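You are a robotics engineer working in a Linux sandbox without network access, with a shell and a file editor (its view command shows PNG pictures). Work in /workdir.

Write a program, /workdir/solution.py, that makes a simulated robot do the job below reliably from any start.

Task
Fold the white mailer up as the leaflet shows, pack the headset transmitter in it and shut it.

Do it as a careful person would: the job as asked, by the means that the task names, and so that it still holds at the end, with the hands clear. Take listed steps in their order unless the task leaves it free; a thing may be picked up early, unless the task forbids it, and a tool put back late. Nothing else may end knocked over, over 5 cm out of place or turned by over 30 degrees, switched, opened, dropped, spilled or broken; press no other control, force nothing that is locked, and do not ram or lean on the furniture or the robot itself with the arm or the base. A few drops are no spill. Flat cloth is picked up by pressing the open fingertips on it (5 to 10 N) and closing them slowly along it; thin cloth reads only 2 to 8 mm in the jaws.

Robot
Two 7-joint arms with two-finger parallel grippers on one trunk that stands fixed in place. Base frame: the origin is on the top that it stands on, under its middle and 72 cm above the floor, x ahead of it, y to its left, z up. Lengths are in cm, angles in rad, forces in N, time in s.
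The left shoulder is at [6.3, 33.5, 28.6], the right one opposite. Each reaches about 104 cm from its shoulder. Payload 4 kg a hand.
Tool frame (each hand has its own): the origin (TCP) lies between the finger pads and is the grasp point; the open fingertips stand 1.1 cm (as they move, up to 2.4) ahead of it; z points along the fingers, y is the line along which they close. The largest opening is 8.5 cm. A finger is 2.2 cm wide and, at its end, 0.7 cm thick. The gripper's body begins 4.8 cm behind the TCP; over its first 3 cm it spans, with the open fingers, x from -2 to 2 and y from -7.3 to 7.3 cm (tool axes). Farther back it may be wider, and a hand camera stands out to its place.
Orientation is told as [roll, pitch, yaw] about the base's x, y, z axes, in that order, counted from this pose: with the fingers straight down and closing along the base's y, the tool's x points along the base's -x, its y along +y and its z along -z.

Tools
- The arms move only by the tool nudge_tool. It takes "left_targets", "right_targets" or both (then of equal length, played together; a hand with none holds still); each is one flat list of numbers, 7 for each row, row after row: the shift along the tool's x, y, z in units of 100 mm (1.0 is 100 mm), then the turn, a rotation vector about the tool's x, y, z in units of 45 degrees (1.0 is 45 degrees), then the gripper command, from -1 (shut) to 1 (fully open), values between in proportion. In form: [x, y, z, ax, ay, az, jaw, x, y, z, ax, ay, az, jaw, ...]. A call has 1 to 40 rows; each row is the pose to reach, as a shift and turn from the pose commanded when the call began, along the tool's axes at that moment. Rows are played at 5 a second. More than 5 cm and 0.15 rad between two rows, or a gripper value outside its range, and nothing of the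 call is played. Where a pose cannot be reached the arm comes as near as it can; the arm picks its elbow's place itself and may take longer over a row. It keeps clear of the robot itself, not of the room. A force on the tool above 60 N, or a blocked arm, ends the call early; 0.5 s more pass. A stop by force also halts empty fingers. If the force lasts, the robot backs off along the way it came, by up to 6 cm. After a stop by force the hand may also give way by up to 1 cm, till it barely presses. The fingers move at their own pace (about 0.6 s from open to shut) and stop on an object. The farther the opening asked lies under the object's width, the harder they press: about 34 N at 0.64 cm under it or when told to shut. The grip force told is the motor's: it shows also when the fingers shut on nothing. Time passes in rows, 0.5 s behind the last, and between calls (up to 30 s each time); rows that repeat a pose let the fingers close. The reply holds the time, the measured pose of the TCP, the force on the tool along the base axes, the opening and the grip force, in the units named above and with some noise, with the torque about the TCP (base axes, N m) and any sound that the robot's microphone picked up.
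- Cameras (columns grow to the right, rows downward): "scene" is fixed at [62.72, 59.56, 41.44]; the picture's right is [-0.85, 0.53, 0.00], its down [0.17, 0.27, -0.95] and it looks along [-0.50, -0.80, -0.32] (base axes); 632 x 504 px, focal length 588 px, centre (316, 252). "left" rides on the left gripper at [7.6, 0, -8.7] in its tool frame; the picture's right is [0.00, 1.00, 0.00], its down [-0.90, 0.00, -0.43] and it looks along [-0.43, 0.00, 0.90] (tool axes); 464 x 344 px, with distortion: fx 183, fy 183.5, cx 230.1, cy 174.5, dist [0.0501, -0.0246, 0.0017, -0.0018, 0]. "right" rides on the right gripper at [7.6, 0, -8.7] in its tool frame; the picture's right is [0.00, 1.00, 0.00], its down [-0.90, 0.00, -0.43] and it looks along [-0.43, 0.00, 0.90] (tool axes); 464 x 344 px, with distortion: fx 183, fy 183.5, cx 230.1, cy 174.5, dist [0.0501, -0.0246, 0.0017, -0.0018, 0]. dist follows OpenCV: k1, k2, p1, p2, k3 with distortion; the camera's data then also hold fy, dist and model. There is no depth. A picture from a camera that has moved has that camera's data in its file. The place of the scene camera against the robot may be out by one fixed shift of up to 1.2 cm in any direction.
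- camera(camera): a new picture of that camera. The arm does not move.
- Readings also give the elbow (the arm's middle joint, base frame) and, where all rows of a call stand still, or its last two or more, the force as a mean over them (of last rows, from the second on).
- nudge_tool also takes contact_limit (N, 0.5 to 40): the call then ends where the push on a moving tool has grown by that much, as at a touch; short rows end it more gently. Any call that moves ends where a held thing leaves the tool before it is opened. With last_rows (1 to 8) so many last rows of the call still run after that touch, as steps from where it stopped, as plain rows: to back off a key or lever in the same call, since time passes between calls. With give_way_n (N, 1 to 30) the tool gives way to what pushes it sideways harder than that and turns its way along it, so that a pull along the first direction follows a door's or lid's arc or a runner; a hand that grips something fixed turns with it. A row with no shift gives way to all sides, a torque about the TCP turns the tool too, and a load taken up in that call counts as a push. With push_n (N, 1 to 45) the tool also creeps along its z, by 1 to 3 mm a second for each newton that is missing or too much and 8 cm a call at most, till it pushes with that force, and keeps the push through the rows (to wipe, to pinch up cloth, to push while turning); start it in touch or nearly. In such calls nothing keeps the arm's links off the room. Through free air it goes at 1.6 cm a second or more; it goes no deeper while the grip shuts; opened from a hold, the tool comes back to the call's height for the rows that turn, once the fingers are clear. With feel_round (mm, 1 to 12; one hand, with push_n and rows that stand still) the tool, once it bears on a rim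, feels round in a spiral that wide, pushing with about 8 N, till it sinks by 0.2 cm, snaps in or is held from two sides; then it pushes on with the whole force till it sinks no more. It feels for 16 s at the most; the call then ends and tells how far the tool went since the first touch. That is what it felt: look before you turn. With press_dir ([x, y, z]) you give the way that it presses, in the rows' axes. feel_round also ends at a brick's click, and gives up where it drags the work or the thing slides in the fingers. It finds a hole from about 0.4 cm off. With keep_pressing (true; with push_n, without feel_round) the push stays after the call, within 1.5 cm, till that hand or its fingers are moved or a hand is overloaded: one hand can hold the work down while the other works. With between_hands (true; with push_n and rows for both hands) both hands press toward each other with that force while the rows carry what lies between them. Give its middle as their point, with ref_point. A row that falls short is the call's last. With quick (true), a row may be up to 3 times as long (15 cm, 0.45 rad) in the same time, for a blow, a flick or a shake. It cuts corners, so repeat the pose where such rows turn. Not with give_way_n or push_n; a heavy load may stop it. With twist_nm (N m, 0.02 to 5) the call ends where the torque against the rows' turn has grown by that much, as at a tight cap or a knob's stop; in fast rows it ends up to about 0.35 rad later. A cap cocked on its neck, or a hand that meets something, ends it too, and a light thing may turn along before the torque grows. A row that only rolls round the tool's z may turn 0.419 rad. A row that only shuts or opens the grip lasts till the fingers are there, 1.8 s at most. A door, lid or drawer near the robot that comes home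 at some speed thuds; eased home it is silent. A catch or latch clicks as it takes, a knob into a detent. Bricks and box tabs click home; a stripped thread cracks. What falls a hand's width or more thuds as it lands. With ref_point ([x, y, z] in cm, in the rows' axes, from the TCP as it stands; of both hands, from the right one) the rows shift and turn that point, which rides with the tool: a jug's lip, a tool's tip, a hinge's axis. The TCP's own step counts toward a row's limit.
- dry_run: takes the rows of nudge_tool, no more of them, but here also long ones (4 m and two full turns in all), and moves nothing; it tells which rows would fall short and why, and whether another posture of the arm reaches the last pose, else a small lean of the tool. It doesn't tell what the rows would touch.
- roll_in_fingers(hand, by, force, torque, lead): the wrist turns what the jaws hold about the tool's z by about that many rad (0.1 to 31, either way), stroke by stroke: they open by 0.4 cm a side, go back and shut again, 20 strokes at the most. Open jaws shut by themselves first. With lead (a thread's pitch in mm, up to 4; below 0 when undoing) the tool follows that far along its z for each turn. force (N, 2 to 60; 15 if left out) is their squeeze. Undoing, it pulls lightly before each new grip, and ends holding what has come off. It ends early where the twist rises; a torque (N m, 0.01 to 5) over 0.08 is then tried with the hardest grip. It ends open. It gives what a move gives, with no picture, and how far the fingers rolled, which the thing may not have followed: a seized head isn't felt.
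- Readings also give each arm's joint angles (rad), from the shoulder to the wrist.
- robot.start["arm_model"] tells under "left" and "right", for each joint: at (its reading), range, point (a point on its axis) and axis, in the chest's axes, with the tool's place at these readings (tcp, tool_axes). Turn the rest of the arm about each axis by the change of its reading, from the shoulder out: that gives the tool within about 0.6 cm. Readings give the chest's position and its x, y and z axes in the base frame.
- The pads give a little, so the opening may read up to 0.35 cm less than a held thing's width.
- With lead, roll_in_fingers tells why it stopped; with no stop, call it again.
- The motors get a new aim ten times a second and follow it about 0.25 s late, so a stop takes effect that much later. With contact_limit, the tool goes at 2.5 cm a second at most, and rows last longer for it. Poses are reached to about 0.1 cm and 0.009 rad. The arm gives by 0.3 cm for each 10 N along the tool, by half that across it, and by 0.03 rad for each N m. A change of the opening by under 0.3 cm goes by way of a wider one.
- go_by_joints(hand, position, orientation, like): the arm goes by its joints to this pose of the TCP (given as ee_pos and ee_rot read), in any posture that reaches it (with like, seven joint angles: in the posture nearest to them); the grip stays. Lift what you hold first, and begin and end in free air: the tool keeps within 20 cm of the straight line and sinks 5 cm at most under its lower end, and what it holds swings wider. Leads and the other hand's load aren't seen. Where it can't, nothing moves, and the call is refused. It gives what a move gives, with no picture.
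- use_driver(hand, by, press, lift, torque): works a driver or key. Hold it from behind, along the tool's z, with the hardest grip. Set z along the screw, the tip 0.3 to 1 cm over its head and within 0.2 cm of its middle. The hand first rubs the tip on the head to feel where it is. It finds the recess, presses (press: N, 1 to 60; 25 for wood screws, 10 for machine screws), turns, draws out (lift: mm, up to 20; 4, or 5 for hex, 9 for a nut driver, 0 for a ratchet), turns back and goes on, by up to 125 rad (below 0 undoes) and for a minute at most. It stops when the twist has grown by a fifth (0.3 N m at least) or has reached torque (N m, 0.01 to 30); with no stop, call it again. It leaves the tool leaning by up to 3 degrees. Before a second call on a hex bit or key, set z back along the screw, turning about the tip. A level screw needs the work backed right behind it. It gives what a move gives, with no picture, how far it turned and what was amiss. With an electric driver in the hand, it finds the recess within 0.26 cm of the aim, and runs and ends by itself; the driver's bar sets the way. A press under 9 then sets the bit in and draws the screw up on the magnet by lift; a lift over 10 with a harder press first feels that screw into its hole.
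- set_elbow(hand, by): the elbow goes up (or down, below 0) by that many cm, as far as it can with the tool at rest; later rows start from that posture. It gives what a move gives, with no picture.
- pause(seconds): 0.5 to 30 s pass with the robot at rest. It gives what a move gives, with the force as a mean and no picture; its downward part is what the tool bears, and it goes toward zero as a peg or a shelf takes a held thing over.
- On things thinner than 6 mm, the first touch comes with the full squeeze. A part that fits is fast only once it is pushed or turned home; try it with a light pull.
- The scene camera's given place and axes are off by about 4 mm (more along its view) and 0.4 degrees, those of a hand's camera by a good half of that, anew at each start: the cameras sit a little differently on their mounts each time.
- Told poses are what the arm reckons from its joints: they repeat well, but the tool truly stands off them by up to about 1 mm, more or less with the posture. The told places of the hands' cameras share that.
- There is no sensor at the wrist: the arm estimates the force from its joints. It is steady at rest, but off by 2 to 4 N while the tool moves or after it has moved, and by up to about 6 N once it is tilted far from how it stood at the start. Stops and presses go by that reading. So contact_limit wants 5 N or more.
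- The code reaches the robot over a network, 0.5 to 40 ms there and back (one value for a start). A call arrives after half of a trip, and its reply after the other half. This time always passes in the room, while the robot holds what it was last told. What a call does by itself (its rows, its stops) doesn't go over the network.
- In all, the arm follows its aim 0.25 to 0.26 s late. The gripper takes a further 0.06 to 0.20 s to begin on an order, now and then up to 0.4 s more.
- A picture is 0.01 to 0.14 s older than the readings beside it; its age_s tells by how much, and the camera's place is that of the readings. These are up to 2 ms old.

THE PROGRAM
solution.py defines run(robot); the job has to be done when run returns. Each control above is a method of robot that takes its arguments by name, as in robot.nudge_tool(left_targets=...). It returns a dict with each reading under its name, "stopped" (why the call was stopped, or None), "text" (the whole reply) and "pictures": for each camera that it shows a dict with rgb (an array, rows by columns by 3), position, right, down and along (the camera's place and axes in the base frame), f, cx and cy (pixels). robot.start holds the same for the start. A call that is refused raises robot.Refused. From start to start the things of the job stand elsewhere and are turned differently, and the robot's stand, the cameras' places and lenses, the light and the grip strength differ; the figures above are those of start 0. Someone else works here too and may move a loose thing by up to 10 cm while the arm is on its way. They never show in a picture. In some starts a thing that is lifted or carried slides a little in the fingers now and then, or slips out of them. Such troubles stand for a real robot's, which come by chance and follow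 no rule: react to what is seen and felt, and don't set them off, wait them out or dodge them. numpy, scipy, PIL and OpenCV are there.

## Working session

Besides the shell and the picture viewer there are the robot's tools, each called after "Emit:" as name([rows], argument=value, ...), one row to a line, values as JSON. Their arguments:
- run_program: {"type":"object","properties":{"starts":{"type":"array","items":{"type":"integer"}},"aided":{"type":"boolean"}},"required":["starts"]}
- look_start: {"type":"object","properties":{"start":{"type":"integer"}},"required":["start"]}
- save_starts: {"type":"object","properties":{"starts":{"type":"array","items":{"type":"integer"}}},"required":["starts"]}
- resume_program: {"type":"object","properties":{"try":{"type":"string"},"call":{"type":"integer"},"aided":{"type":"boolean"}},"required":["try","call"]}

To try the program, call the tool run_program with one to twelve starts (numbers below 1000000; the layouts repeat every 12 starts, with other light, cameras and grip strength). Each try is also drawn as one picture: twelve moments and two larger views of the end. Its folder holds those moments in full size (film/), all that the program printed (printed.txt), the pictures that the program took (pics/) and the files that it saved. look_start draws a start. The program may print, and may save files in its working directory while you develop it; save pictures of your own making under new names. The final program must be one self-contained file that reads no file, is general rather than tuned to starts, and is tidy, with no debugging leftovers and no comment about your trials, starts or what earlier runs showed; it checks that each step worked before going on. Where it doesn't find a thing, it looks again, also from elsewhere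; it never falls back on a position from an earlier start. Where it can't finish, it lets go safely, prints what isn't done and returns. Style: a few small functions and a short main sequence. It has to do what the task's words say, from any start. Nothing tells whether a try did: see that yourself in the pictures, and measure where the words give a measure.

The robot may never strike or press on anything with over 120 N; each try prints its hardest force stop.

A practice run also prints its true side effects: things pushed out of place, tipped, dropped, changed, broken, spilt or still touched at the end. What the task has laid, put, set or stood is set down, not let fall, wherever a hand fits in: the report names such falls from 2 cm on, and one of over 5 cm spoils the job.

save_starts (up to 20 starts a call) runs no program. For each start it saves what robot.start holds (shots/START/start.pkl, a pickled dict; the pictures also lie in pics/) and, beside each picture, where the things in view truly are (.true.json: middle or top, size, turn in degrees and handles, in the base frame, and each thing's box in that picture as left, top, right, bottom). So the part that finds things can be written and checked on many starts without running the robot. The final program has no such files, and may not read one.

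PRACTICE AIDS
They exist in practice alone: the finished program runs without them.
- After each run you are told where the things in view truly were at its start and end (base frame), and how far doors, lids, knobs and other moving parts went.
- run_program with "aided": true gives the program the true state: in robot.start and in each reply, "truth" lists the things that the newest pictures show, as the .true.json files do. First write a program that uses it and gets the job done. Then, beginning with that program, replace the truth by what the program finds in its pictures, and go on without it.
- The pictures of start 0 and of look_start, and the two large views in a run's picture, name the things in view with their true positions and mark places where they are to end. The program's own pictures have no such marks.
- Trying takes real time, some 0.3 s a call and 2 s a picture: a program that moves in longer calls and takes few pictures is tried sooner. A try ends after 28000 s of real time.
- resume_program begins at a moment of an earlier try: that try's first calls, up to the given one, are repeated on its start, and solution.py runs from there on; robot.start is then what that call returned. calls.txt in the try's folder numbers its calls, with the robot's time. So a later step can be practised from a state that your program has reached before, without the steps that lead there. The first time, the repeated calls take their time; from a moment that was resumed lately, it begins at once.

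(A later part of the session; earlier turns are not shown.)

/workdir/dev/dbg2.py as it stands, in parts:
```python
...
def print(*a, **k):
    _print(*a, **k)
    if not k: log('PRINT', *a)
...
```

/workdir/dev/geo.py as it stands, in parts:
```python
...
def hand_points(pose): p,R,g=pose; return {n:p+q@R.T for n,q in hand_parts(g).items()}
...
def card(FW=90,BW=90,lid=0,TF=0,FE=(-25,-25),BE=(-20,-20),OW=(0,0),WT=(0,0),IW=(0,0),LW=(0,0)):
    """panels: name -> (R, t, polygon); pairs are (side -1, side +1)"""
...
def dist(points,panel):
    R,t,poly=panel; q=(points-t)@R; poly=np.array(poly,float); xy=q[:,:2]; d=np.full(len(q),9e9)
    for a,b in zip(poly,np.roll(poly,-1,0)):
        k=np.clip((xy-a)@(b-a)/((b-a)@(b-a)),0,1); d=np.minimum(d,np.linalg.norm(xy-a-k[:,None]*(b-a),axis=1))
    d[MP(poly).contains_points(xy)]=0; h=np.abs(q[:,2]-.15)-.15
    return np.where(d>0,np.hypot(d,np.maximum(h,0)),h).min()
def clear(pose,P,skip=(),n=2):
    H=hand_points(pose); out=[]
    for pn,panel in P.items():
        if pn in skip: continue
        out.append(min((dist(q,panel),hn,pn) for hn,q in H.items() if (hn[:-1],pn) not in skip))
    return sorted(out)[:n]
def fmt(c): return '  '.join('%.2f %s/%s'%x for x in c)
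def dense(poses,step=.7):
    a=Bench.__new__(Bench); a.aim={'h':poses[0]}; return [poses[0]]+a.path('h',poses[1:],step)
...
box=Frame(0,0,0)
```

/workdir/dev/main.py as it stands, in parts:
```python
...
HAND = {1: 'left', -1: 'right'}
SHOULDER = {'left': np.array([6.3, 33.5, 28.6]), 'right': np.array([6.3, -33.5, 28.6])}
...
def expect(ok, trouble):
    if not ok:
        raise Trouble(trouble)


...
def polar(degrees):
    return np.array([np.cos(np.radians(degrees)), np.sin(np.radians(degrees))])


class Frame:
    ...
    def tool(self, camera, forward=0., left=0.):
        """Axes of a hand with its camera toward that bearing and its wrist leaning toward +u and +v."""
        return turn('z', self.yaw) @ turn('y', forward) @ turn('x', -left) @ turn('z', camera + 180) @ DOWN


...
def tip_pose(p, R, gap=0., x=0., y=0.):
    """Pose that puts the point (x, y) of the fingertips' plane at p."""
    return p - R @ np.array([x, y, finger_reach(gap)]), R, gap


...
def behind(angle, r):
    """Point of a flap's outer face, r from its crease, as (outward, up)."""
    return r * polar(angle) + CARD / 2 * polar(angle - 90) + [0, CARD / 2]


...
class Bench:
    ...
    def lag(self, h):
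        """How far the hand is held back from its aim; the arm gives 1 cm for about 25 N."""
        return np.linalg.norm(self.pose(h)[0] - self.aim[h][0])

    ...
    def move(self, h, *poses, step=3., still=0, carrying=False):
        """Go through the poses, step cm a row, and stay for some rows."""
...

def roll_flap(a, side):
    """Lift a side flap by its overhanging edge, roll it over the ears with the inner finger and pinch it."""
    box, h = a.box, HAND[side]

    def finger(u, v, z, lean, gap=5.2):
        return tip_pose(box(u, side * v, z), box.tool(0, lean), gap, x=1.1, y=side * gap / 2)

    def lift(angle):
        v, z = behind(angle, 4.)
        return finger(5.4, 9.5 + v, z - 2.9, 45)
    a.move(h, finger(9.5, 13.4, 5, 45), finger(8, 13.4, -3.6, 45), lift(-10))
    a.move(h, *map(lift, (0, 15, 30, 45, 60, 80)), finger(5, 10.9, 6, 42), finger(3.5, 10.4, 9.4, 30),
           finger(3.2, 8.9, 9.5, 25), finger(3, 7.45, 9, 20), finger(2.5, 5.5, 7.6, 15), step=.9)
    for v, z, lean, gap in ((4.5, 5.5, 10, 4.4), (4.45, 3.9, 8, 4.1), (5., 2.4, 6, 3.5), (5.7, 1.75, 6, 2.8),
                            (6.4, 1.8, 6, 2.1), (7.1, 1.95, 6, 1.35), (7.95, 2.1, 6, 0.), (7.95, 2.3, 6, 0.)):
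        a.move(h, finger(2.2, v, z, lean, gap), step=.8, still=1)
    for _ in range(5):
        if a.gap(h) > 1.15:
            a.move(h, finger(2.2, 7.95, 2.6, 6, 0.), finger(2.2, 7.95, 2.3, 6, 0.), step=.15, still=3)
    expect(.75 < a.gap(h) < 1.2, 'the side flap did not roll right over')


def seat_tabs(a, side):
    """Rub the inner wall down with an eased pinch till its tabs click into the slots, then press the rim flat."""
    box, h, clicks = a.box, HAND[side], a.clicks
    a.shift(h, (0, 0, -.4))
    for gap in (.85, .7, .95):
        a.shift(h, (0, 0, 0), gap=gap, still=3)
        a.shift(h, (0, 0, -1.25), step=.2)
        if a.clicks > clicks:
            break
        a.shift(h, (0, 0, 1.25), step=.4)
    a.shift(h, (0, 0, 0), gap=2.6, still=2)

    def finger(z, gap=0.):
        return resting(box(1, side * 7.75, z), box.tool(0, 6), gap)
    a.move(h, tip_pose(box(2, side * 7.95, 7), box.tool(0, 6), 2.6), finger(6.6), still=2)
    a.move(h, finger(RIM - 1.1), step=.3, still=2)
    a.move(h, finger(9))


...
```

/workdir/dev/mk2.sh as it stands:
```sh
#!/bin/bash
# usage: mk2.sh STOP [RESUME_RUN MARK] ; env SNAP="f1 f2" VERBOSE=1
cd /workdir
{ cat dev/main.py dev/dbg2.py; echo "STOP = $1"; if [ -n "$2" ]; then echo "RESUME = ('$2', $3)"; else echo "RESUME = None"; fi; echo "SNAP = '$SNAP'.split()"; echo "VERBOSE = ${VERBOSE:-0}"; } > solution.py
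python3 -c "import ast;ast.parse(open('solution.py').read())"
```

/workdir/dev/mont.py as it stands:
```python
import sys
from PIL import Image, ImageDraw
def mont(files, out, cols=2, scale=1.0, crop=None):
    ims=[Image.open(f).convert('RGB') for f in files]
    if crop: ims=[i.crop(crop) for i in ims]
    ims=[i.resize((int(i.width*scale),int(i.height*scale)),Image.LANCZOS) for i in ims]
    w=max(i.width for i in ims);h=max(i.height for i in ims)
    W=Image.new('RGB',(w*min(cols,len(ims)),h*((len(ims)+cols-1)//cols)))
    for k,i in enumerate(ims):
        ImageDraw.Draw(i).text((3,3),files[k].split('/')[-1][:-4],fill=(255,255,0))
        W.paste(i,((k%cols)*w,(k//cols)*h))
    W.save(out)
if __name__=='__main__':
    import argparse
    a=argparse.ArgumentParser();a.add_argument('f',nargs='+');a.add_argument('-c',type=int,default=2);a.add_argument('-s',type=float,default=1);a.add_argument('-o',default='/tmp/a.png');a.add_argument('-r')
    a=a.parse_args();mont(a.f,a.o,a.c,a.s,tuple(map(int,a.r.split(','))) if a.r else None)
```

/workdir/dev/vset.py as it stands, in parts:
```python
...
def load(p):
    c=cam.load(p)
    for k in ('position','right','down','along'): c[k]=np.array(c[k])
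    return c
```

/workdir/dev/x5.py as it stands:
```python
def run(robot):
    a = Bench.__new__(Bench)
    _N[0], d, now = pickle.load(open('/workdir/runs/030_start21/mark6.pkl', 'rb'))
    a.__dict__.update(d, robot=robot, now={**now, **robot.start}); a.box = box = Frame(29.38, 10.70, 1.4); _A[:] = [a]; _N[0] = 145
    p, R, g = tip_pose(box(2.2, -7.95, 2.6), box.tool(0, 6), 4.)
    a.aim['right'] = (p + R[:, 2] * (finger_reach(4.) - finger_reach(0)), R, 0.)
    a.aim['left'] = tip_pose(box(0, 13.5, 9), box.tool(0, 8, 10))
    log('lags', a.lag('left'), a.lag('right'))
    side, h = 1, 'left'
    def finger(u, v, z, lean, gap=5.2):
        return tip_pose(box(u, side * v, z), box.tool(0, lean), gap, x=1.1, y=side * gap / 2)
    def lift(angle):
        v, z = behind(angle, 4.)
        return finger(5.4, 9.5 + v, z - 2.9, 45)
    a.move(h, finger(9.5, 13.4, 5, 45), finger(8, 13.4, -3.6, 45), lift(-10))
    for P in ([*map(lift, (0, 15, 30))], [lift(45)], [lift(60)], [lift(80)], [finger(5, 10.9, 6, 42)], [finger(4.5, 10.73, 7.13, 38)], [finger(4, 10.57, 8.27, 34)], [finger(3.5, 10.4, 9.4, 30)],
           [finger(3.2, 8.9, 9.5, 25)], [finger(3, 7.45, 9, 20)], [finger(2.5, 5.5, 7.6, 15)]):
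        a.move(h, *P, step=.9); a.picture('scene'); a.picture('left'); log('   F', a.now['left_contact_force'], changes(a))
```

View /tmp/a.png

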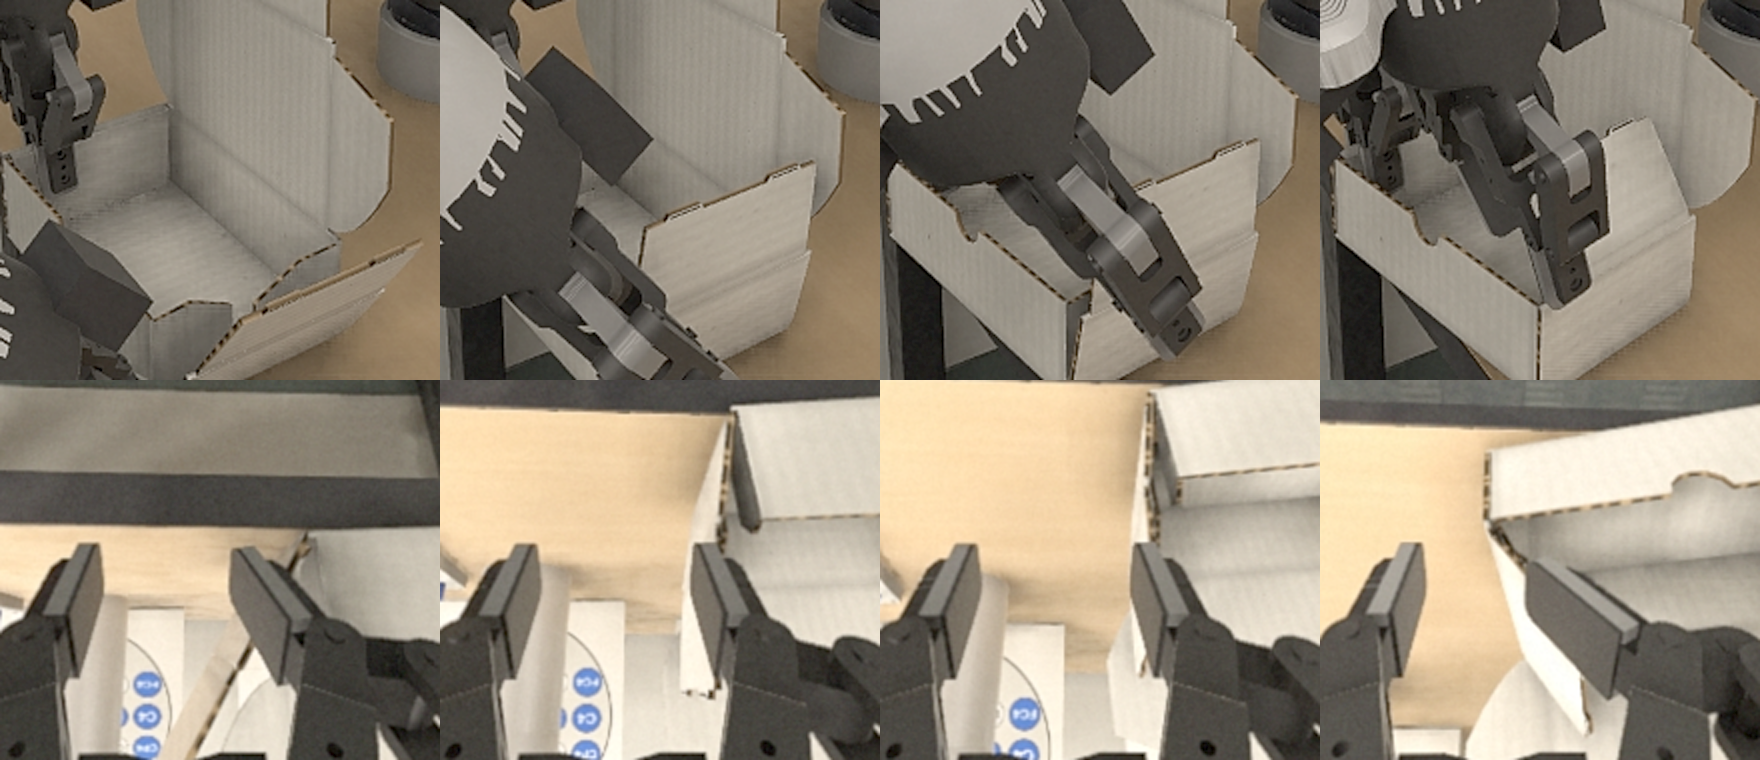

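```bash
cd /workdir && python3 - <<'EOF'
import json,glob
for s in (0,3,7,9):
    fs=glob.glob(f'shots/{s}/pics/*.true.json'); seen={}
    for f in fs:
        d=json.load(open(f)); d=d if isinstance(d,list) else d.get('things',d)
        for t in d:
            if 'mailer' not in t['name']: seen[t['name']]=(t.get('centre'),t.get('size'))
    print(s,seen)
EOF
cat > /tmp/g1.py <<'EOF'
exec(open('/workdir/dev/geo.py').read())
side=1
def finger(u, v, z, lean, out=0, gap=0.):
    return tip_pose(box(u, side * v, z), box.tool(0, lean, side*out), gap, x=1.1, y=side * gap / 2)
def lift(angle):
    v, z = behind(angle, 4.)
    return finger(5.4, 9.5 + v, z - 2.9, 45)
def push(angle):
    v, z = behind(angle, 9.2)
    return finger(2.2, 8.97 + v, z, 15, 65 - angle*.6)
def solve(pose,lo):
    H=hand_points(pose); Q=np.vstack(list(H.values()))
    # largest angle at which the flap touches the hand
    for ang in list(range(150,lo-1,-2)):
        P=card(FE=(95,95),BE=(95,95),OW=(90,min(ang,90)),WT=(90,max(ang-90,0)*.77),IW=(90,max(ang-90,0)*.23))
        d=min(dist(Q,P[n]) for n in ('OW+','WT+','IW+'))
        if d<0.03:
            c=min((dist(q,P[n]),hn,n) for hn,q in H.items() for n in ('OW+','WT+','IW+'))
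            return ang,c[1:],fmt(clear(pose,P,skip=('OW+','WT+','IW+'),n=1))
    return None
for n,p in [('lift%d'%k,lift(k)) for k in (0,30,45,60,80)]+[('a',finger(5.4,10.5,4,45)),('b',finger(5.4,10.3,6,45)),('b',finger(5.4,10.,6,45)),('c',finger(5.4,15,5,45)),('d',finger(4,20,4,30,25))]+[('push%d'%k,push(k)) for k in (20,30,45,60,75,90)]+[('e',finger(2.2,7.45,9,15,5)),('f',finger(2.2,6.6,8.4,15,0)),('g',finger(2.2,5.5,7.6,15,0,3.5)),('old',finger(2.5,5.5,7.6,15,0,5.2))]:
    print(n,solve(p,0),'wrist',(p[0]-31*p[1][:,2]+[29,10.5,0]).round(1))
EOF
python3 /tmp/g1.py
```

```text
0 {'headset transmitter': ([23.2, -35.9, 1.2], [8.5, 4.8, 2.4])}
3 {'headset transmitter': ([20.7, -36.6, 1.2], [8.5, 4.8, 2.4])}
7 {'headset transmitter': ([-0.4, -22.9, 1.2], [8.5, 4.8, 2.4])}
9 {'headset transmitter': ([17.7, -35.4, 1.2], [8.5, 4.8, 2.4])}
lift0 (2, ('follower+', 'OW+'), '2.83 coupler+/FW') wrist [57.2 24.  21.5]
lift30 (36, ('follower+', 'OW+'), '2.53 coupler+/FW') wrist [57.2 23.5 23.5]
lift45 (52, ('follower+', 'OW+'), '2.07 follower+/FE+') wrist [57.2 22.9 24.4]
lift60 (68, ('follower+', 'OW+'), '1.39 follower+/FE+') wrist [57.2 22.1 25. ]
lift80 (88, ('follower+', 'OW+'), '0.30 follower+/FE+') wrist [57.2 20.8 25.6]
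a (84, ('follower+', 'IW+'), '1.06 follower+/FE+') wrist [57.2 21.  28.4]
b (86, ('follower+', 'IW+'), '1.78 pad+/FE+') wrist [57.2 20.8 30.4]
b (88, ('follower+', 'IW+'), '1.55 pad+/FE+') wrist [57.2 20.5 30.4]
c (54, ('follower+', 'IW+'), '5.46 follower+/FE+') wrist [57.2 25.5 29.4]
d None wrist [47.2 44.6 30.8]
push20 (30, ('follower+', 'IW+'), '9.30 pad+/FE+') wrist [35.3 54.8 22.9]
push30 (38, ('follower+', 'IW+'), '8.35 follower+/LW+') wrist [36.  51.9 26.9]
push45 (52, ('follower+', 'IW+'), '6.78 follower+/LW+') wrist [36.9 46.6 32.3]
push60 (64, ('follower+', 'IW+'), '5.62 pad+/LW+') wrist [37.7 40.4 36.5]
push75 (78, ('follower+', 'IW+'), '5.18 pad-/LW+') wrist [38.3 33.4 39.6]
push90 (96, ('follower+', 'IW+'), '4.60 pad+/FE+') wrist [38.6 26.  41.3]
e (116, ('follower+', 'IW+'), '4.05 rear/TF') wrist [38.7 20.9 41.4]
f (130, ('pad+', 'IW+'), '3.55 pad-/FE+') wrist [38.8 17.1 40.9]
g (150, ('pad+', 'IW+'), '2.95 pad-/FE+') wrist [38.8 17.8 40.1]
old (150, ('pad+', 'IW+'), '3.45 pad+/FE+') wrist [39.  18.6 39.8]
```

View /workdir/runs/030_start18/film.png

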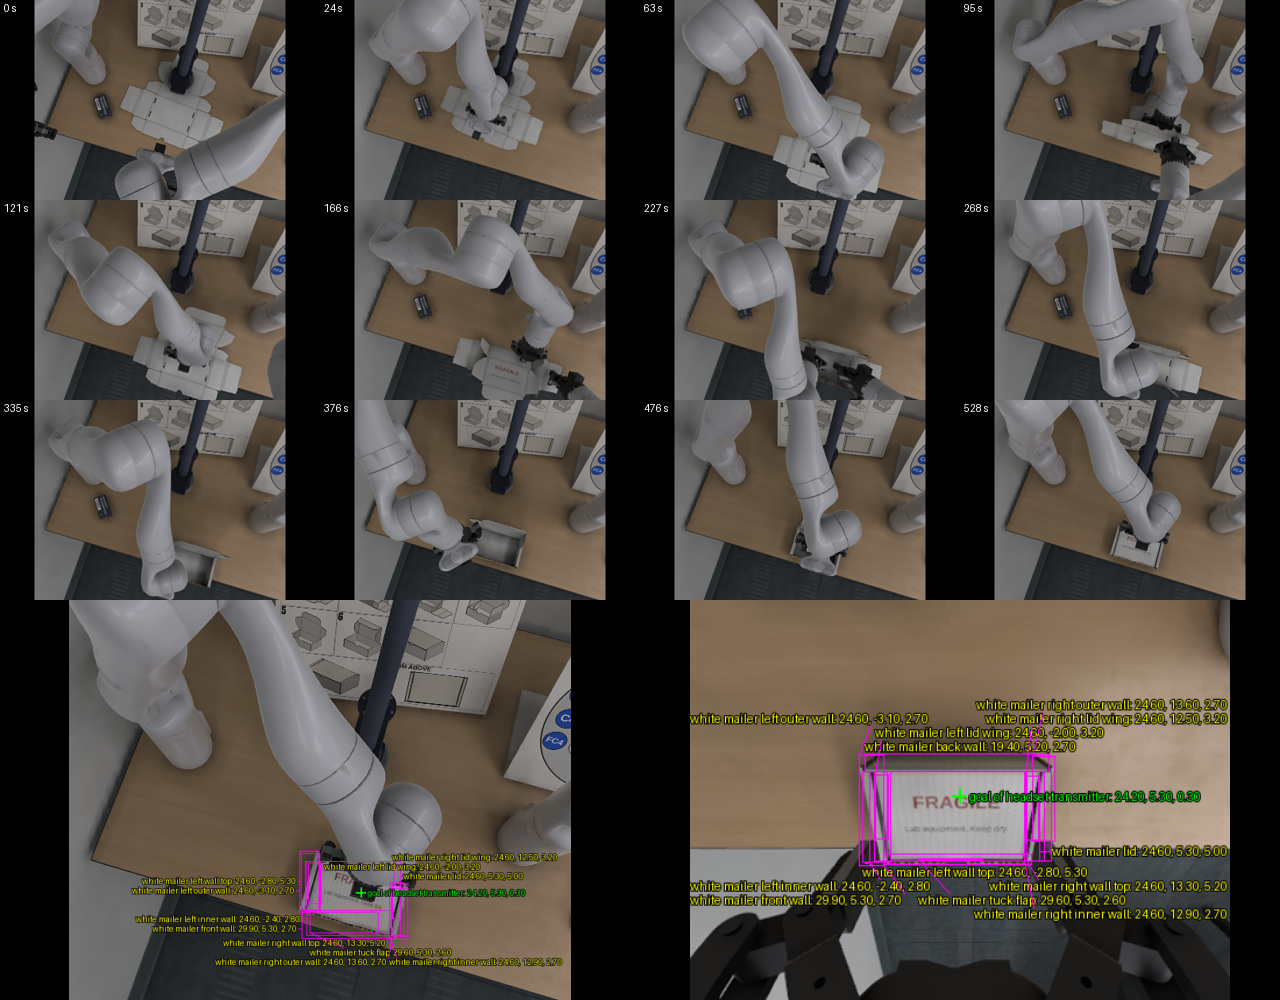

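```bash
cd /workdir && cp dev/main.py dev/bak/main_030.py && python3 - <<'EOF'
s=open('dev/main.py').read()
i=s.index('def roll_flap'); j=s.index('def seat_tabs')
s=s[:i]+'''def inner_finger(a, side, u, v, z, lean, outward=0., gap=0.):
    """Pose of the hand at a side flap, told by the place of the fingertip that is nearer to the box's middle."""
    return tip_pose(a.box(u, side * v, z), a.box.tool(0, lean, side * outward), gap, x=1.1, y=side * gap / 2)


def lift_flap(a, side):
    """Stand a side flap up by its overhanging edge; let go, it stays half raised."""
    def lift(angle):
        v, z = behind(angle, 4.)
        return 5.4, 9.5 + v, z - 2.9, 45
    for way, step in (([(9.5, 13.4, 5, 45), (8, 13.4, -3.6, 45), lift(-10)], 3.),
                      ([*map(lift, (0, 15, 30, 45, 60)), (5.4, 10.6, 3.5, 45), (5.4, 10.1, 5.5, 45)], 1.),
                      ([(5.6, 15, 5, 45), (5, 20, 4, 35, 20)], 2.)):
        a.move(HAND[side], *(inner_finger(a, side, *place) for place in way), step=step)
        expect(a.lag(HAND[side]) < .6, 'the side flap is stuck')


def roll_flap(a, side):
    """Push a half raised flap up and over the ears, follow it down the inside with one finger and pinch it."""
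    h = HAND[side]

    def finger(v, z, lean, gap=0., outward=0.):
        return inner_finger(a, side, 2.2, v, z, lean, outward, gap)

    def push(angle):
        v, z = behind(angle, 9.2)
        return finger(9 + v, z, 30 - angle / 8, 0., min(35, 65 - .6 * angle))
    a.move(h, finger(19, 3, 28, 0., 35))
    a.move(h, *map(push, range(30, 91, 15)), finger(7.45, 9, 15, 0., 5), finger(6.6, 8.4, 15), step=1.)
    for v, z, lean, gap in ((5.5, 7.6, 15, 3.5), (4.5, 5.5, 10, 4.4), (4.45, 3.9, 8, 4.1), (5., 2.4, 6, 3.5), (5.7, 1.75, 6, 2.8),
                            (6.4, 1.8, 6, 2.1), (7.1, 1.95, 6, 1.35), (7.95, 2.1, 6, 0.), (7.95, 2.3, 6, 0.)):
        expect(a.lag(h) < .7, 'the side flap is stuck')
        a.move(h, finger(v, z, lean, gap), step=.8, still=1)
    for _ in range(5):
        if a.gap(h) > 1.15:
            a.move(h, finger(7.95, 2.6, 6), finger(7.95, 2.3, 6), step=.15, still=3)
    expect(.75 < a.gap(h) < 1.2, 'the side flap did not roll right over')


'''+s[j:]
s=s.replace("    roll_flap(a, side)\n    seat_tabs","    lift_flap(a, side)\n    roll_flap(a, side)\n    seat_tabs")
open('dev/main.py','w').write(s)
x=open('dev/x5.py').read()
x=x[:x.index("    side, h = 1")]+"    lift_flap(a, 1); roll_flap(a, 1); seat_tabs(a, 1)\n"
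open('dev/x5.py','w').write(x)
EOF
SNAP="lift_flap" VERBOSE=1 dev/mk2.sh 7; cat dev/x5.py >> solution.py
```

```text
(no output)
```

Emit:
resume_program(try="030_start21", call=145, aided=true)

```text
start 21: the program ran to its end; ended at 344 s after 24 calls; force stops 0; side effects: mailer left side is still touched; mailer left inner is still touched; picture: runs/032_start21/film.png
truly, at the start (base frame, cm): white mailer middle [21.0, -10.4, 0.2], turned 100.0 degrees; headset transmitter middle [17.7, -35.4, 1.2], turned -111.0 degrees; white mailer inside top [20.6, -10.5, 0.3], turned 100.0 degrees; white mailer left inner wall middle [24.0, -26.7, 0.2], turned to 0.0 degrees (shut 90.0, open 0.0); white mailer left wall top middle [23.5, -24.0, 0.2], turned to 0.0 degrees (shut 90.0, open 0.0); white mailer left outer wall middle [23.0, -21.1, 0.2], turned to -0.0 degrees (shut 90.0, open 0.0); white mailer left front ear middle [30.4, -19.1, 0.2], turned to -0.0 degrees (shut 90.0, open 0.0); white mailer left back ear middle [15.3, -21.9, 0.2], turned to 0.0 degrees (shut 90.0, open 0.0); white mailer front wall middle [28.7, -9.0, 0.2], turned to 0.0 degrees (shut 90.0, open 0.0); white mailer left lid wing middle [7.4, -22.1, 0.2], turned to 0.0 degrees (shut 90.0, open 0.0); white mailer right front ear middle [26.7, 1.1, 0.2], turned to -0.0 degrees (shut 90.0, open 0.0); white mailer back wall middle [13.3, -11.8, 0.2], turned to -0.0 degrees (shut 90.0, open 0.0); white mailer right outer wall middle [19.1, 0.3, 0.2], turned to -0.0 degrees (shut 90.0, open 0.0); white mailer right wall top middle [18.5, 3.2, 0.2], turned to 0.0 degrees (shut 90.0, open 0.0); white mailer right inner wall middle [18.0, 5.9, 0.2], turned to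 0.0 degrees (shut 90.0, open 0.0); white mailer lid middle [5.8, -13.2, 0.2], turned to -0.0 degrees (shut 90.0, open 0.0)
truly, at the end (base frame, cm): white mailer middle [29.2, 10.8, 0.2], turned 91.0 degrees; headset transmitter middle [17.7, -35.4, 1.2], turned -111.0 degrees; white mailer inside top [28.8, 10.8, 0.3], turned 91.0 degrees; white mailer left front ear middle [32.4, 2.8, 2.6], turned to 89.4 degrees (shut 90.0, open 0.0); white mailer left wall top middle [29.4, 2.8, 5.3], turned to 92.2 degrees (shut 90.0, open 0.0); white mailer left outer wall middle [29.4, 2.4, 2.8], turned to 89.5 degrees (shut 90.0, open 0.0); white mailer left inner wall middle [29.4, 3.1, 2.8], turned to 88.3 degrees (shut 90.0, open 0.0); white mailer right lid wing middle [23.7, 19.7, 10.4], turned to 0.2 degrees (shut 90.0, open 0.0); white mailer right wall top middle [29.0, 18.8, 5.2], turned to 92.8 degrees (shut 90.0, open 0.0); white mailer right inner wall middle [29.1, 18.4, 2.7], turned to 86.4 degrees (shut 90.0, open 0.0); white mailer right outer wall middle [29.0, 19.1, 2.7], turned to 89.5 degrees (shut 90.0, open 0.0); white mailer front wall middle [34.5, 10.9, 2.7], turned to 89.7 degrees (shut 90.0, open 0.0); white mailer right front ear middle [32.0, 18.8, 2.6], turned to 89.5 degrees (shut 90.0, open 0.0); white mailer right back ear middle [26.0, 18.7, 2.6], turned to 89.4 degrees (shut 90.0, open 0.0); white mailer lid middle [23.9, 10.7, 10.4], turned to 0.2 degrees (shut 90.0, open 0.0); white mailer left lid wing middle [24.1, 1.6, 10.5], turned to 0.3 degrees (shut 90.0, open 0.0)
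truly, parts that move: white mailer left inner wall turns from 90 (shut) to 0 (open) degrees: 0 at the start, 0 to 88.3 on the way, 88.3 at the end; white mailer left wall top turns from 90 (shut) to 0 (open) degrees: 0 at the start, 0 to 92.5 on the way, 92.2 at the end; white mailer left outer wall turns from 90 (shut) to 0 (open) degrees: -0 at the start, -0 to 90.5 on the way, 89.5 at the end; white mailer left front ear turns from 90 (shut) to 0 (open) degrees: -0 at the start, -0 to 90 on the way, 89.4 at the end; white mailer left back ear turns from 90 (shut) to 0 (open) degrees: 0 at the start, 0 to 90 on the way, 89.4 at the end; white mailer front wall turns from 90 (shut) to 0 (open) degrees: 0 at the start, 0 to 89.8 on the way, 89.7 at the end; white mailer left lid wing turns from 90 (shut) to 0 (open) degrees: 0 at the start, 0 to 0.3 on the way, 0.3 at the end; white mailer right front ear turns from 90 (shut) to 0 (open) degrees: -0 at the start, -0 to 99.9 on the way, 89.5 at the end
```

```bash
cd /workdir; cut -c1-200 runs/032_start21/log.txt
```

```text
lags 0.070476919468493 0.11564470778930143
[147] lift_flap:472 l lag[-0.03  0.06 -0.06] F4 g0.00 q4=1.57 | BW=90 FW=90 LBE=89 LFE=89 LIW=88 LOW=90 LWT=92 M=[29.3,10.8,0.2]/91/0 RBE=92 RFE=100 RWT=-1 T=[17.7,-35.4,1.2]/-111/0
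[149] lift_flap:472 l lag[-0.02 -0.01 -0.03] F7 g0.00 q4=1.57 | LBE=90 LFE=90 M=[29.1,10.8,0.4]/92/2 RIW=1 ROW=80 RWT=2
[151] lift_flap:472 l lag[-0.04  0.06  0.02] F4 g0.00 q4=1.83 | LFE=89 M=[29.2,10.8,0.2]/91/0 ROW=37 RWT=1
[152] roll_flap:486 l lag[-0.   -0.03 -0.02] F2 g0.00 q4=2.03 | 
[153] roll_flap:487 l lag[ 0.06  0.08 -0.  ] F5 g0.00 q4=2.07 | LFE=90 M=[29.2,10.7,0.2]/91/0 RIW=13 ROW=91 RWT=25
[154] roll_flap:491 l lag[-0.01  0.02 -0.  ] F3 g3.53 q4=2.09 | LFE=89 M=[29.2,10.8,0.2]/91/0 RBE=93 RIW=11 RWT=47
[155] roll_flap:491 l lag[-0.02  0.09  0.04] F3 g4.41 q4=2.18 | LFE=90 M=[29.2,10.7,0.2]/91/0 RIW=10 RWT=79
[156] roll_flap:491 l lag[-0.02  0.03 -0.03] F3 g4.13 q4=2.22 | LFE=89 M=[29.2,10.8,0.2]/91/0 RIW=13 RWT=99
[157] roll_flap:491 l lag[ 0.05  0.01 -0.03] F2 g3.64 q4=2.26 | RBE=92 RFE=96 RIW=36 ROW=90
[158] roll_flap:491 l lag[ 0.04  0.02 -0.  ] F4 g2.87 q4=2.27 | RFE=94 RIW=50
[159] roll_flap:491 l lag[ 0.    0.01 -0.05] F4 g2.24 q4=2.28 | RBE=90 RFE=92 RIW=60 ROW=89 RWT=98
[160] roll_flap:491 l lag[-0.01 -0.02 -0.02] F5 g1.93 q4=2.29 | LFE=90 M=[29.2,10.9,0.3]/91/1 RBE=89 RFE=89 RIW=78 RWT=87
[161] roll_flap:491 l lag[ 0.02  0.1  -0.05] F4 g0.91 q4=2.29 | M=[29.2,10.7,0.3]/91/0 RBE=90 RFE=90 RIW=109 ROW=90 RWT=71
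[162] roll_flap:491 l lag[-0.01  0.05 -0.09] F5 g0.91 q4=2.28 | M=[29.2,10.7,0.3]/91/1
[163] seat_tabs:501 l lag[-0.01  0.07 -0.  ] F6 g0.91 q4=2.29 | M=[29.2,10.7,0.2]/91/0 RIW=108 RWT=72
[164] seat_tabs:503 l lag[-0.    0.08 -0.04] F5 g0.94 q4=2.29 | RIW=102 RWT=78
   ! heard: click, click
[165] seat_tabs:504 l lag[0.07 0.09 0.07] F5 g0.94 q4=2.29 | RIW=98 RWT=83
[166] seat_tabs:508 l lag[-0.07  0.05 -0.03] F5 g2.62 q4=2.29 | LFE=89 M=[29.2,10.8,0.2]/91/0 RBE=89 RIW=96
[167] seat_tabs:512 l lag[-0.01 -0.   -0.04] F3 g0.00 q4=2.28 | 
[168] seat_tabs:513 l lag[-0.03 -0.07  0.95] F28 g0.00 q4=2.29 | RBE=90 RIW=86 RWT=94
[169] seat_tabs:514 l lag[ 0.01  0.04 -0.07] F3 g0.00 q4=2.25 | RBE=89 RWT=93
```

```bash
cd /workdir
awk '/=== mark 5/,/=== mark 6/' runs/030_start12/log.txt | cut -c1-190 | head -42
cat > /tmp/g2.py <<'EOF'
exec(open('/workdir/dev/geo.py').read())
side=-1; end=-1
def finger(u, v, z, angle=0):
    leans = (8, 10) if end > 0 else (np.interp(angle, (60, 130), (35, 22)), np.interp(angle, (60, 130), (28, 10)))
    return tip_pose(box(u, side * v, z), box.tool(0, leans[0], side * leans[1]))
def push(angle):
    out, inward = np.interp(angle, (50, 100), (4.2, 3.3)) * polar(angle) + 1.15 * polar(angle - 90)
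    return finger(end * (5.35 - inward), 8 + out, 1.9 if end > 0 else np.interp(angle, (60, 130), (1.7, 1.2)), angle)
path=dense([finger(0, 18, 12), finger(-3, 18, 9), finger(-9, 17, 2), finger(-9.3, 12.4, 1.7)],1.5)+[push(a) for a in range(0,121,20)]
for p in path:
    print((p[0]+p[1][:,2]*2.4).round(1),' | '.join(fmt(clear(p,{k:v for k,v in card(BW=bw).items() if k in ('LW-','lid','TF')},n=1)) for bw in (90,84,78)))
EOF
python3 /tmp/g2.py
```

```text
=== mark 5 fold the right side call 86 t 185.1 shift [ 0.28 -0.13  0.  ] 17:26:37
[87] go_by_joints | 
[89] see FLAPS 28.68 10.65 1.6 q=0.69 err -0.10 0.11 -0.1 | 
[90] slide_to_edge:353 r lag[0.03 0.13 0.03] F2 g8.52 q4=1.70 | BW=86 M=[28.8,10.7,0.2]/92/0 lid=0
[91] slide_to_edge:354 r lag[0.02 0.03 0.32] F9 g8.56 q4=1.71 | 
[92] slide_to_edge:355 r lag[-0.08  0.14  0.3 ] F9 g8.56 q4=1.69 | BW=85 M=[30.3,10.7,0.2]/90/0
[95] see FLAPS 30.21 10.71 -0.1 q=0.69 err -0.07 0.03 -0.1 | 
[98] press:182 l lag[-0.01  0.    0.92] F25 g0.00 q4=2.25 | M=[30.3,10.6,0.2]/90/0
[99] fold_ear:442 r lag[-0.07 -0.19 -0.1 ] F10 g0.00 q4=2.17 | BW=86 LBE=-24 M=[30.3,10.7,0.2]/90/0
[100] fold_ear:443 r lag[ 0.59 -1.47  0.13] F36 g0.00 q4=1.84 | BW=102 LBE=18 LLW=-43 LOW=-2 LWT=3 M=[31.3,15.1,0.2]/102/0 RLW=-1 ROW=1 lid=-7
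PRINT Could not fold the right side: an ear is stuck
[101] let_go:197 l lag[0.04 0.43 0.91] F31 g3.68 q4=2.25 | BW=98 FW=89 LOW=0 LWT=2 M=[31.3,15.8,0.2]/102/0 lid=-4
[102] let_go:198 l lag[ 0.03  0.1  -0.02] F3 g3.48 q4=2.20 | BW=91 LBE=14 LLW=-23 LWT=1 M=[31.3,17.5,0.2]/103/0 ROW=0 lid=-1
[105] let_go:197 r lag[ 0.08  0.04 -0.03] F4 g3.48 q4=1.80 | BW=88 LBE=7 LLW=-21 M=[31.4,19.7,0.2]/105/0
[106] let_go:198 r lag[0.05 0.02 0.03] F3 g3.48 q4=1.74 | LBE=3 M=[31.5,19.8,0.2]/106/0
[109] see FLAPS 31.41 20.01 15.8 q=0.67 err -0.05 0.26 0.0 | 
[111] see FLAPS 31.36 19.90 15.7 q=0.58 err -0.10 0.14 -0.0 | 
[113] slide_to_edge:354 r lag[0.05 0.1  0.33] F7 g8.56 q4=1.13 | 
[114] slide_to_edge:355 r lag[0.04 0.19 0.28] F8 g8.60 q4=1.76 | BW=82 M=[30.5,10.5,0.2]/92/0 lid=0
[115] slide_to_edge:357 r lag[-0.01 -0.02  0.05] F2 g8.52 q4=1.71 | M=[30.4,10.4,0.2]/92/0
[117] see FLAPS 30.41 10.43 2.1 q=0.61 err -0.03 0.03 -0.1 | 
[119] slide_to_edge:354 r lag[-0.07  0.08  0.33] F9 g8.56 q4=1.67 | 
[120] slide_to_edge:355 r lag[0.03 0.09 0.32] F5 g8.52 q4=1.70 | M=[28.9,10.6,0.2]/89/0
[121] slide_to_edge:357 r lag[-0.06  0.02  0.04] F4 g8.52 q4=1.66 | M=[28.8,10.6,0.2]/89/0
[123] see FLAPS 28.76 10.70 -1.2 q=0.60 err -0.08 0.10 -0.0 | 
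[126] press:182 l lag[-0.07  0.14  0.91] F28 g0.00 q4=2.28 | 
[128] fold_ear:443 r lag[ 0.07 -0.   -0.02] F4 g0.00 q4=1.84 | BW=84 LBE=162
[129] pause | 
[130] fold_ear:446 r lag[ 0.08 -0.01 -0.06] F4 g0.00 q4=2.04 | LBE=94 LFE=-25
[131] fold_ear:447 r lag[0.09 0.03 0.03] F5 g0.00 q4=1.97 | RFE=-25
[133] fold_ear:443 r lag[ 0.14  0.03 -0.07] F4 g0.00 q4=1.86 | FW=82 LFE=166 M=[28.8,10.5,0.2]/89/0
[134] pause | LFE=165
[135] fold_ear:446 r lag[ 0.11 -0.   -0.03] F4 g0.00 q4=2.03 | LFE=95
[138] square_wall:455 r lag[ 0.1  -0.01  0.02] F5 g0.00 q4=1.68 | BW=93
[139] square_wall:456 r lag[ 0.11 -0.01 -0.02] F4 g0.00 q4=1.67 | BW=90
[141] square_wall:455 r lag[0.22 0.1  0.36] F10 g0.00 q4=1.81 | FW=93 LFE=97
[142] square_wall:456 r lag[ 0.07  0.04 -0.  ] F2 g0.00 q4=1.79 | FW=90 LFE=95
[144] roll_flap:470 r lag[ 0.05 -0.01  0.07] F5 g5.24 q4=1.70 | LIW=12 LOW=91 LWT=44
[145] roll_flap:474 r lag[0.08 0.04 0.02] F4 g4.44 q4=1.74 | LIW=9 LWT=80
[146] roll_flap:474 r lag[ 0.07 -0.08  0.12] F6 g3.96 q4=1.78 | LFE=94 LIW=12 LWT=99 M=[28.7,10.5,0.2]/89/0
   ! stop stopped in row 3 (right hand): the held thing left the tool; the commanded pose is now the measured one
[148] roll_flap:474 l lag[-0.14  0.11  0.92] F32 g0.00 q4=2.28 | LIW=27 M=[28.7,10.5,0.2]/88/0 ROW=1
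[  0. -18.  12.] 7.48 pad-/LW- | 8.29 pad-/LW- | 9.19 pad-/LW-
[ -1. -18.  11.] 6.91 pad-/LW- | 7.57 pad-/LW- | 8.33 pad-/LW-
[ -2. -18.  10.] 6.47 pad-/LW- | 6.96 pad-/LW- | 7.56 pad-/LW-
[ -3. -18.   9.] 6.17 pad-/LW- | 6.48 pad-/LW- | 6.92 pad-/LW-
[ -3.9 -17.9   8. ] 5.85 follower-/LW- | 6.12 follower-/LW- | 6.46 pad-/LW-
[ -4.7 -17.7   7. ] 5.69 follower-/LW- | 5.83 follower-/LW- | 6.11 follower-/LW-
[ -5.6 -17.6   6. ] 5.63 follower-/LW- | 5.75 follower-/LW- | 5.94 follower-/LW-
[ -6.4 -17.4   5. ] 5.57 coupler-/LW- | 5.67 follower-/LW- | 5.85 follower-/LW-
[ -7.3 -17.3   4. ] 5.15 coupler-/LW- | 5.50 coupler-/LW- | 5.76 follower-/LW-
[ -8.1 -17.1   3. ] 4.67 driver-/LW- | 5.09 coupler-/LW- | 5.40 coupler-/LW-
[ -9. -17.   2.] 4.28 driver-/LW- | 4.66 driver-/LW- | 4.99 coupler-/LW-
[ -9.1 -15.9   1.9] 3.14 driver-/LW- | 3.55 coupler-/LW- | 3.91 coupler-/LW-
[ -9.1 -14.7   1.9] 2.03 driver-/LW- | 2.44 coupler-/LW- | 2.88 coupler-/LW-
[ -9.2 -13.6   1.8] 0.97 driver-/LW- | 1.38 coupler-/LW- | 1.97 coupler-/LW-
[ -9.3 -12.4   1.7] -0.05 coupler-/LW- | 0.55 coupler-/LW- | 1.12 coupler-/LW-
[ -6.5 -12.2   1.7] 1.73 coupler-/LW- | 2.30 coupler-/LW- | 2.77 follower-/LW-
[ -5.  -12.3   1.7] 2.90 coupler-/LW- | 3.36 follower-/LW- | 3.69 follower-/LW-
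[ -3.5 -12.    1.7] 3.58 follower-/LW- | 4.00 follower-/LW- | 4.39 follower-/LW-
[ -2.4 -11.    1.7] 3.91 follower-/LW- | 4.41 follower-/LW- | 4.86 follower-/LW-
[-1.9 -9.8  1.6] 3.76 spring-/LW- | 4.23 follower-/lid | 4.64 follower-/lid
[-1.9 -8.6  1.4] 3.31 rear/LW- | 3.92 follower-/lid | 4.35 follower-/lid
[-1.9 -7.3  1.3] 2.39 rear/LW- | 3.53 spring-/lid | 4.05 spring-/lid
```

```bash
cd /workdir && python3 dev/mont.py runs/031_start21/pics/180_left.png runs/031_start21/pics/195_left.png start0/pics/000_scene.png $(ls runs/030_start19/pics/*scene.png | sed -n 6p) -c 2 -s 1.3
```

```text
(no output)
```

View /tmp/a.png

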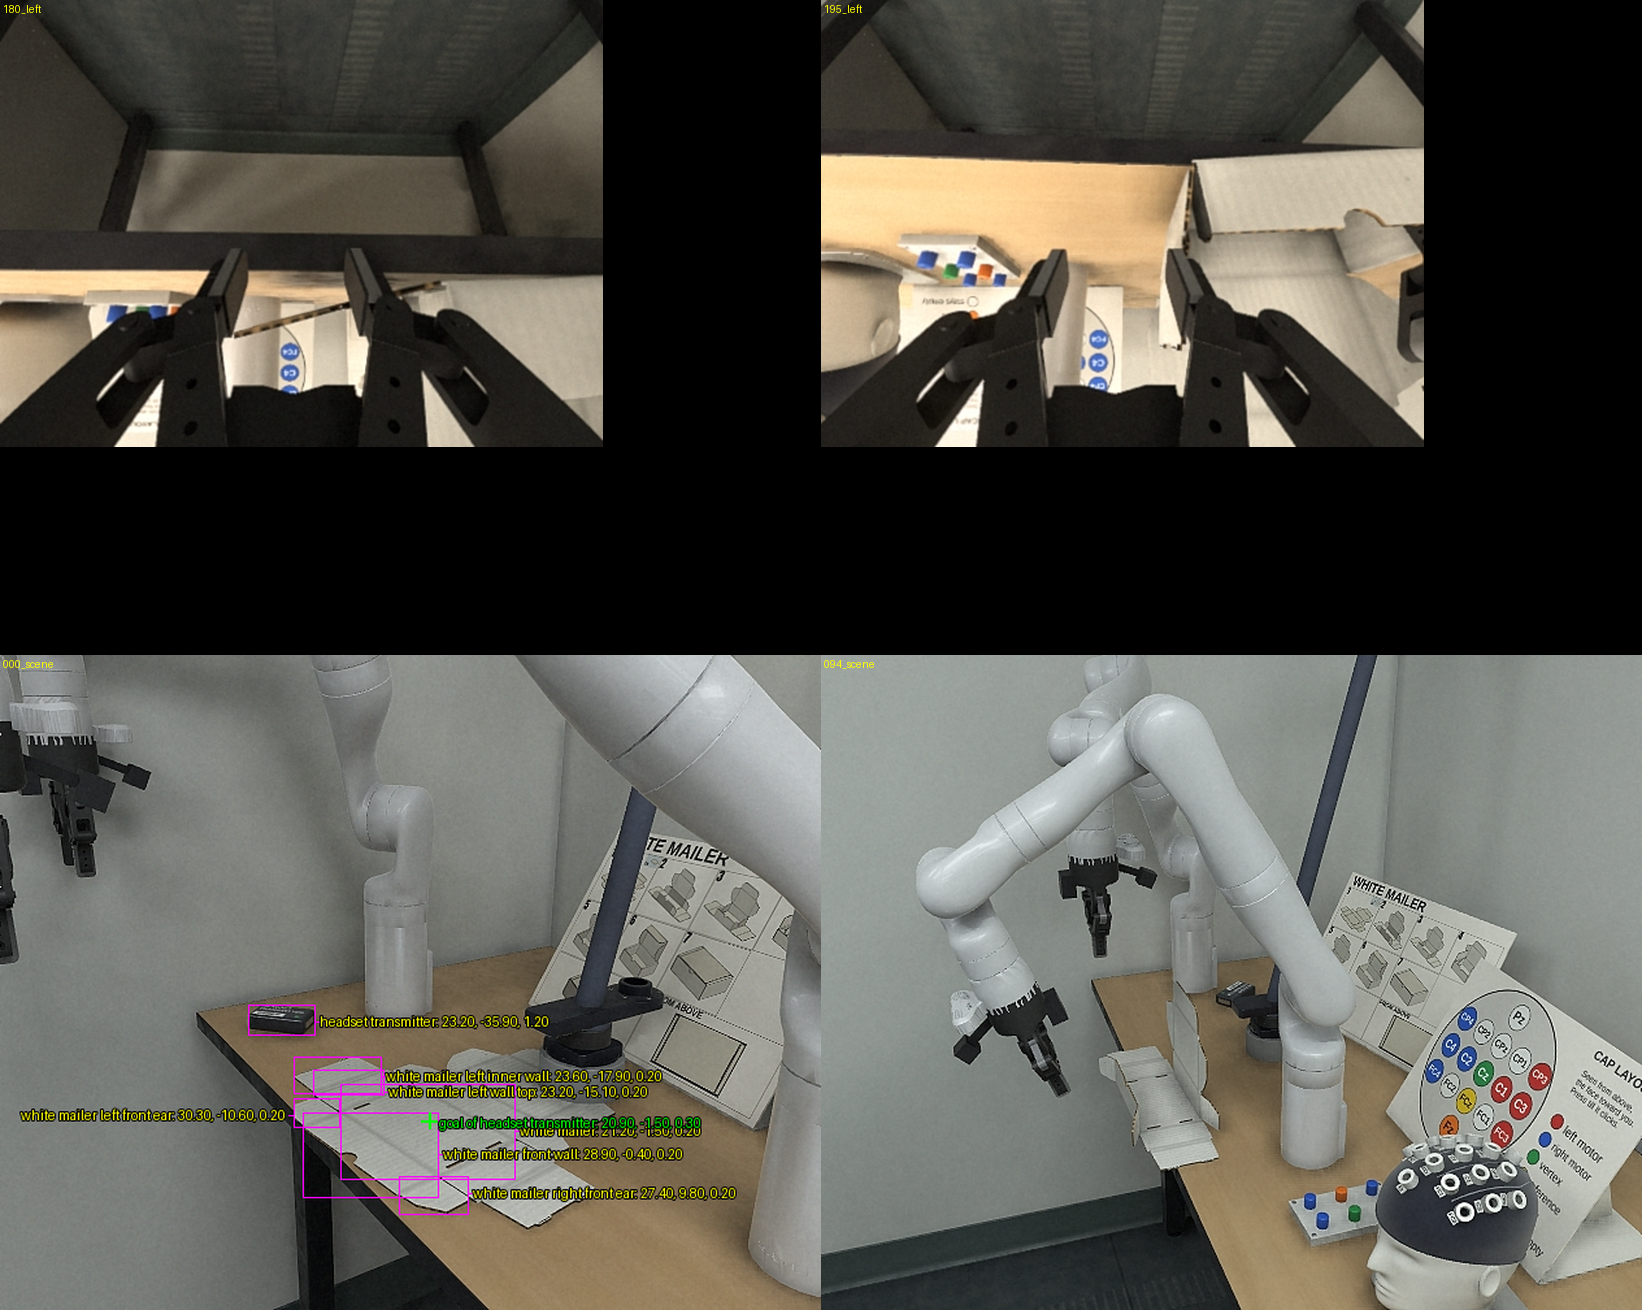

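```bash
cd /workdir && cat > /tmp/g2.py <<'EOF'
exec(open('/workdir/dev/geo.py').read())
side=-1; end=-1
def F(u,v,z,f,o): return tip_pose(box(u, side * v, z), box.tool(0, f, side * o))
W=[card(BW=bw)['LW-'] for bw in (92,84)]
E=[card(BW=bw,BE=(be,be))['BE-'] for bw,be in ((90,-15),(90,-25),(84,-25))]
def cl(p):
    Q=np.vstack(list(hand_points(p).values()))
    return min(dist(Q,w) for w in W), min(dist(Q,e) for e in E), Q[:,2].min()
for f,o in ((35,28),(35,40),(25,35),(20,35),(20,42),(12,40),(10,35),(0,35)):
    for u,v,z in ((-9.3,12.4,1.7),(-9.3,13.2,1.7),(-9.8,12.6,1.7)):
        p=F(u,v,z,f,o); print(f,o,(u,v,z),np.round(cl(p),2),'push0',np.round(cl(F(-6.5,12.2,1.7,f,o))[0],2),'wrist7 %.1f'%min(np.linalg.norm(p[0]-31*p[1][:,2]+[23.5,10.5,0]-SHOULDER['right']),np.linalg.norm((p[0]-31*p[1][:,2])*[1,-1,1]+[23.5,10.5,0]-SHOULDER['left'])))
EOF
python3 /tmp/g2.py
```

```text
35 28 (-9.3, 12.4, 1.7) [-0.13 -0.15  0.79] push0 1.52 wrist7 25.5
35 28 (-9.3, 13.2, 1.7) [0.45 0.04 0.79] push0 1.52 wrist7 25.7
35 28 (-9.8, 12.6, 1.7) [-0.13 -0.14  0.79] push0 1.52 wrist7 25.0
35 40 (-9.3, 12.4, 1.7) [ 1.78 -0.14  0.69] push0 2.49 wrist7 25.4
35 40 (-9.3, 13.2, 1.7) [2.57 0.34 0.69] push0 2.49 wrist7 25.1
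35 40 (-9.8, 12.6, 1.7) [ 1.96 -0.05  0.69] push0 2.49 wrist7 24.9
25 35 (-9.3, 12.4, 1.7) [ 0.85 -0.14  0.86] push0 1.04 wrist7 21.4
25 35 (-9.3, 13.2, 1.7) [1.65 0.26 0.86] push0 1.04 wrist7 21.7
25 35 (-9.8, 12.6, 1.7) [1.05 0.08 0.86] push0 1.04 wrist7 21.0
20 35 (-9.3, 12.4, 1.7) [ 0.85 -0.1   0.94] push0 0.8 wrist7 19.3
20 35 (-9.3, 13.2, 1.7) [1.65 0.29 0.94] push0 0.8 wrist7 19.7
20 35 (-9.8, 12.6, 1.7) [1.05 0.28 0.94] push0 0.8 wrist7 18.9
20 42 (-9.3, 12.4, 1.7) [ 2.11 -0.11  0.87] push0 1.89 wrist7 19.2
20 42 (-9.3, 13.2, 1.7) [2.91 0.46 0.87] push0 1.89 wrist7 18.8
20 42 (-9.8, 12.6, 1.7) [2.32 0.28 0.87] push0 1.89 wrist7 18.6
12 40 (-9.3, 12.4, 1.7) [1.76 0.14 1.02] push0 1.56 wrist7 16.8
12 40 (-9.3, 13.2, 1.7) [2.56 0.47 1.02] push0 1.56 wrist7 16.3
12 40 (-9.8, 12.6, 1.7) [1.96 0.55 1.02] push0 1.56 wrist7 16.2
10 35 (-9.3, 12.4, 1.7) [0.85 0.17 1.1 ] push0 0.65 wrist7 15.3
10 35 (-9.3, 13.2, 1.7) [1.65 0.37 1.1 ] push0 0.65 wrist7 15.7
10 35 (-9.8, 12.6, 1.7) [1.05 0.65 1.1 ] push0 0.65 wrist7 15.0
0 35 (-9.3, 12.4, 1.7) [1.55 0.41 1.29] push0 0.65 wrist7 11.7
0 35 (-9.3, 13.2, 1.7) [2.09 0.52 1.29] push0 0.65 wrist7 12.3
0 35 (-9.8, 12.6, 1.7) [2.08 0.92 1.29] push0 0.65 wrist7 11.5
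```

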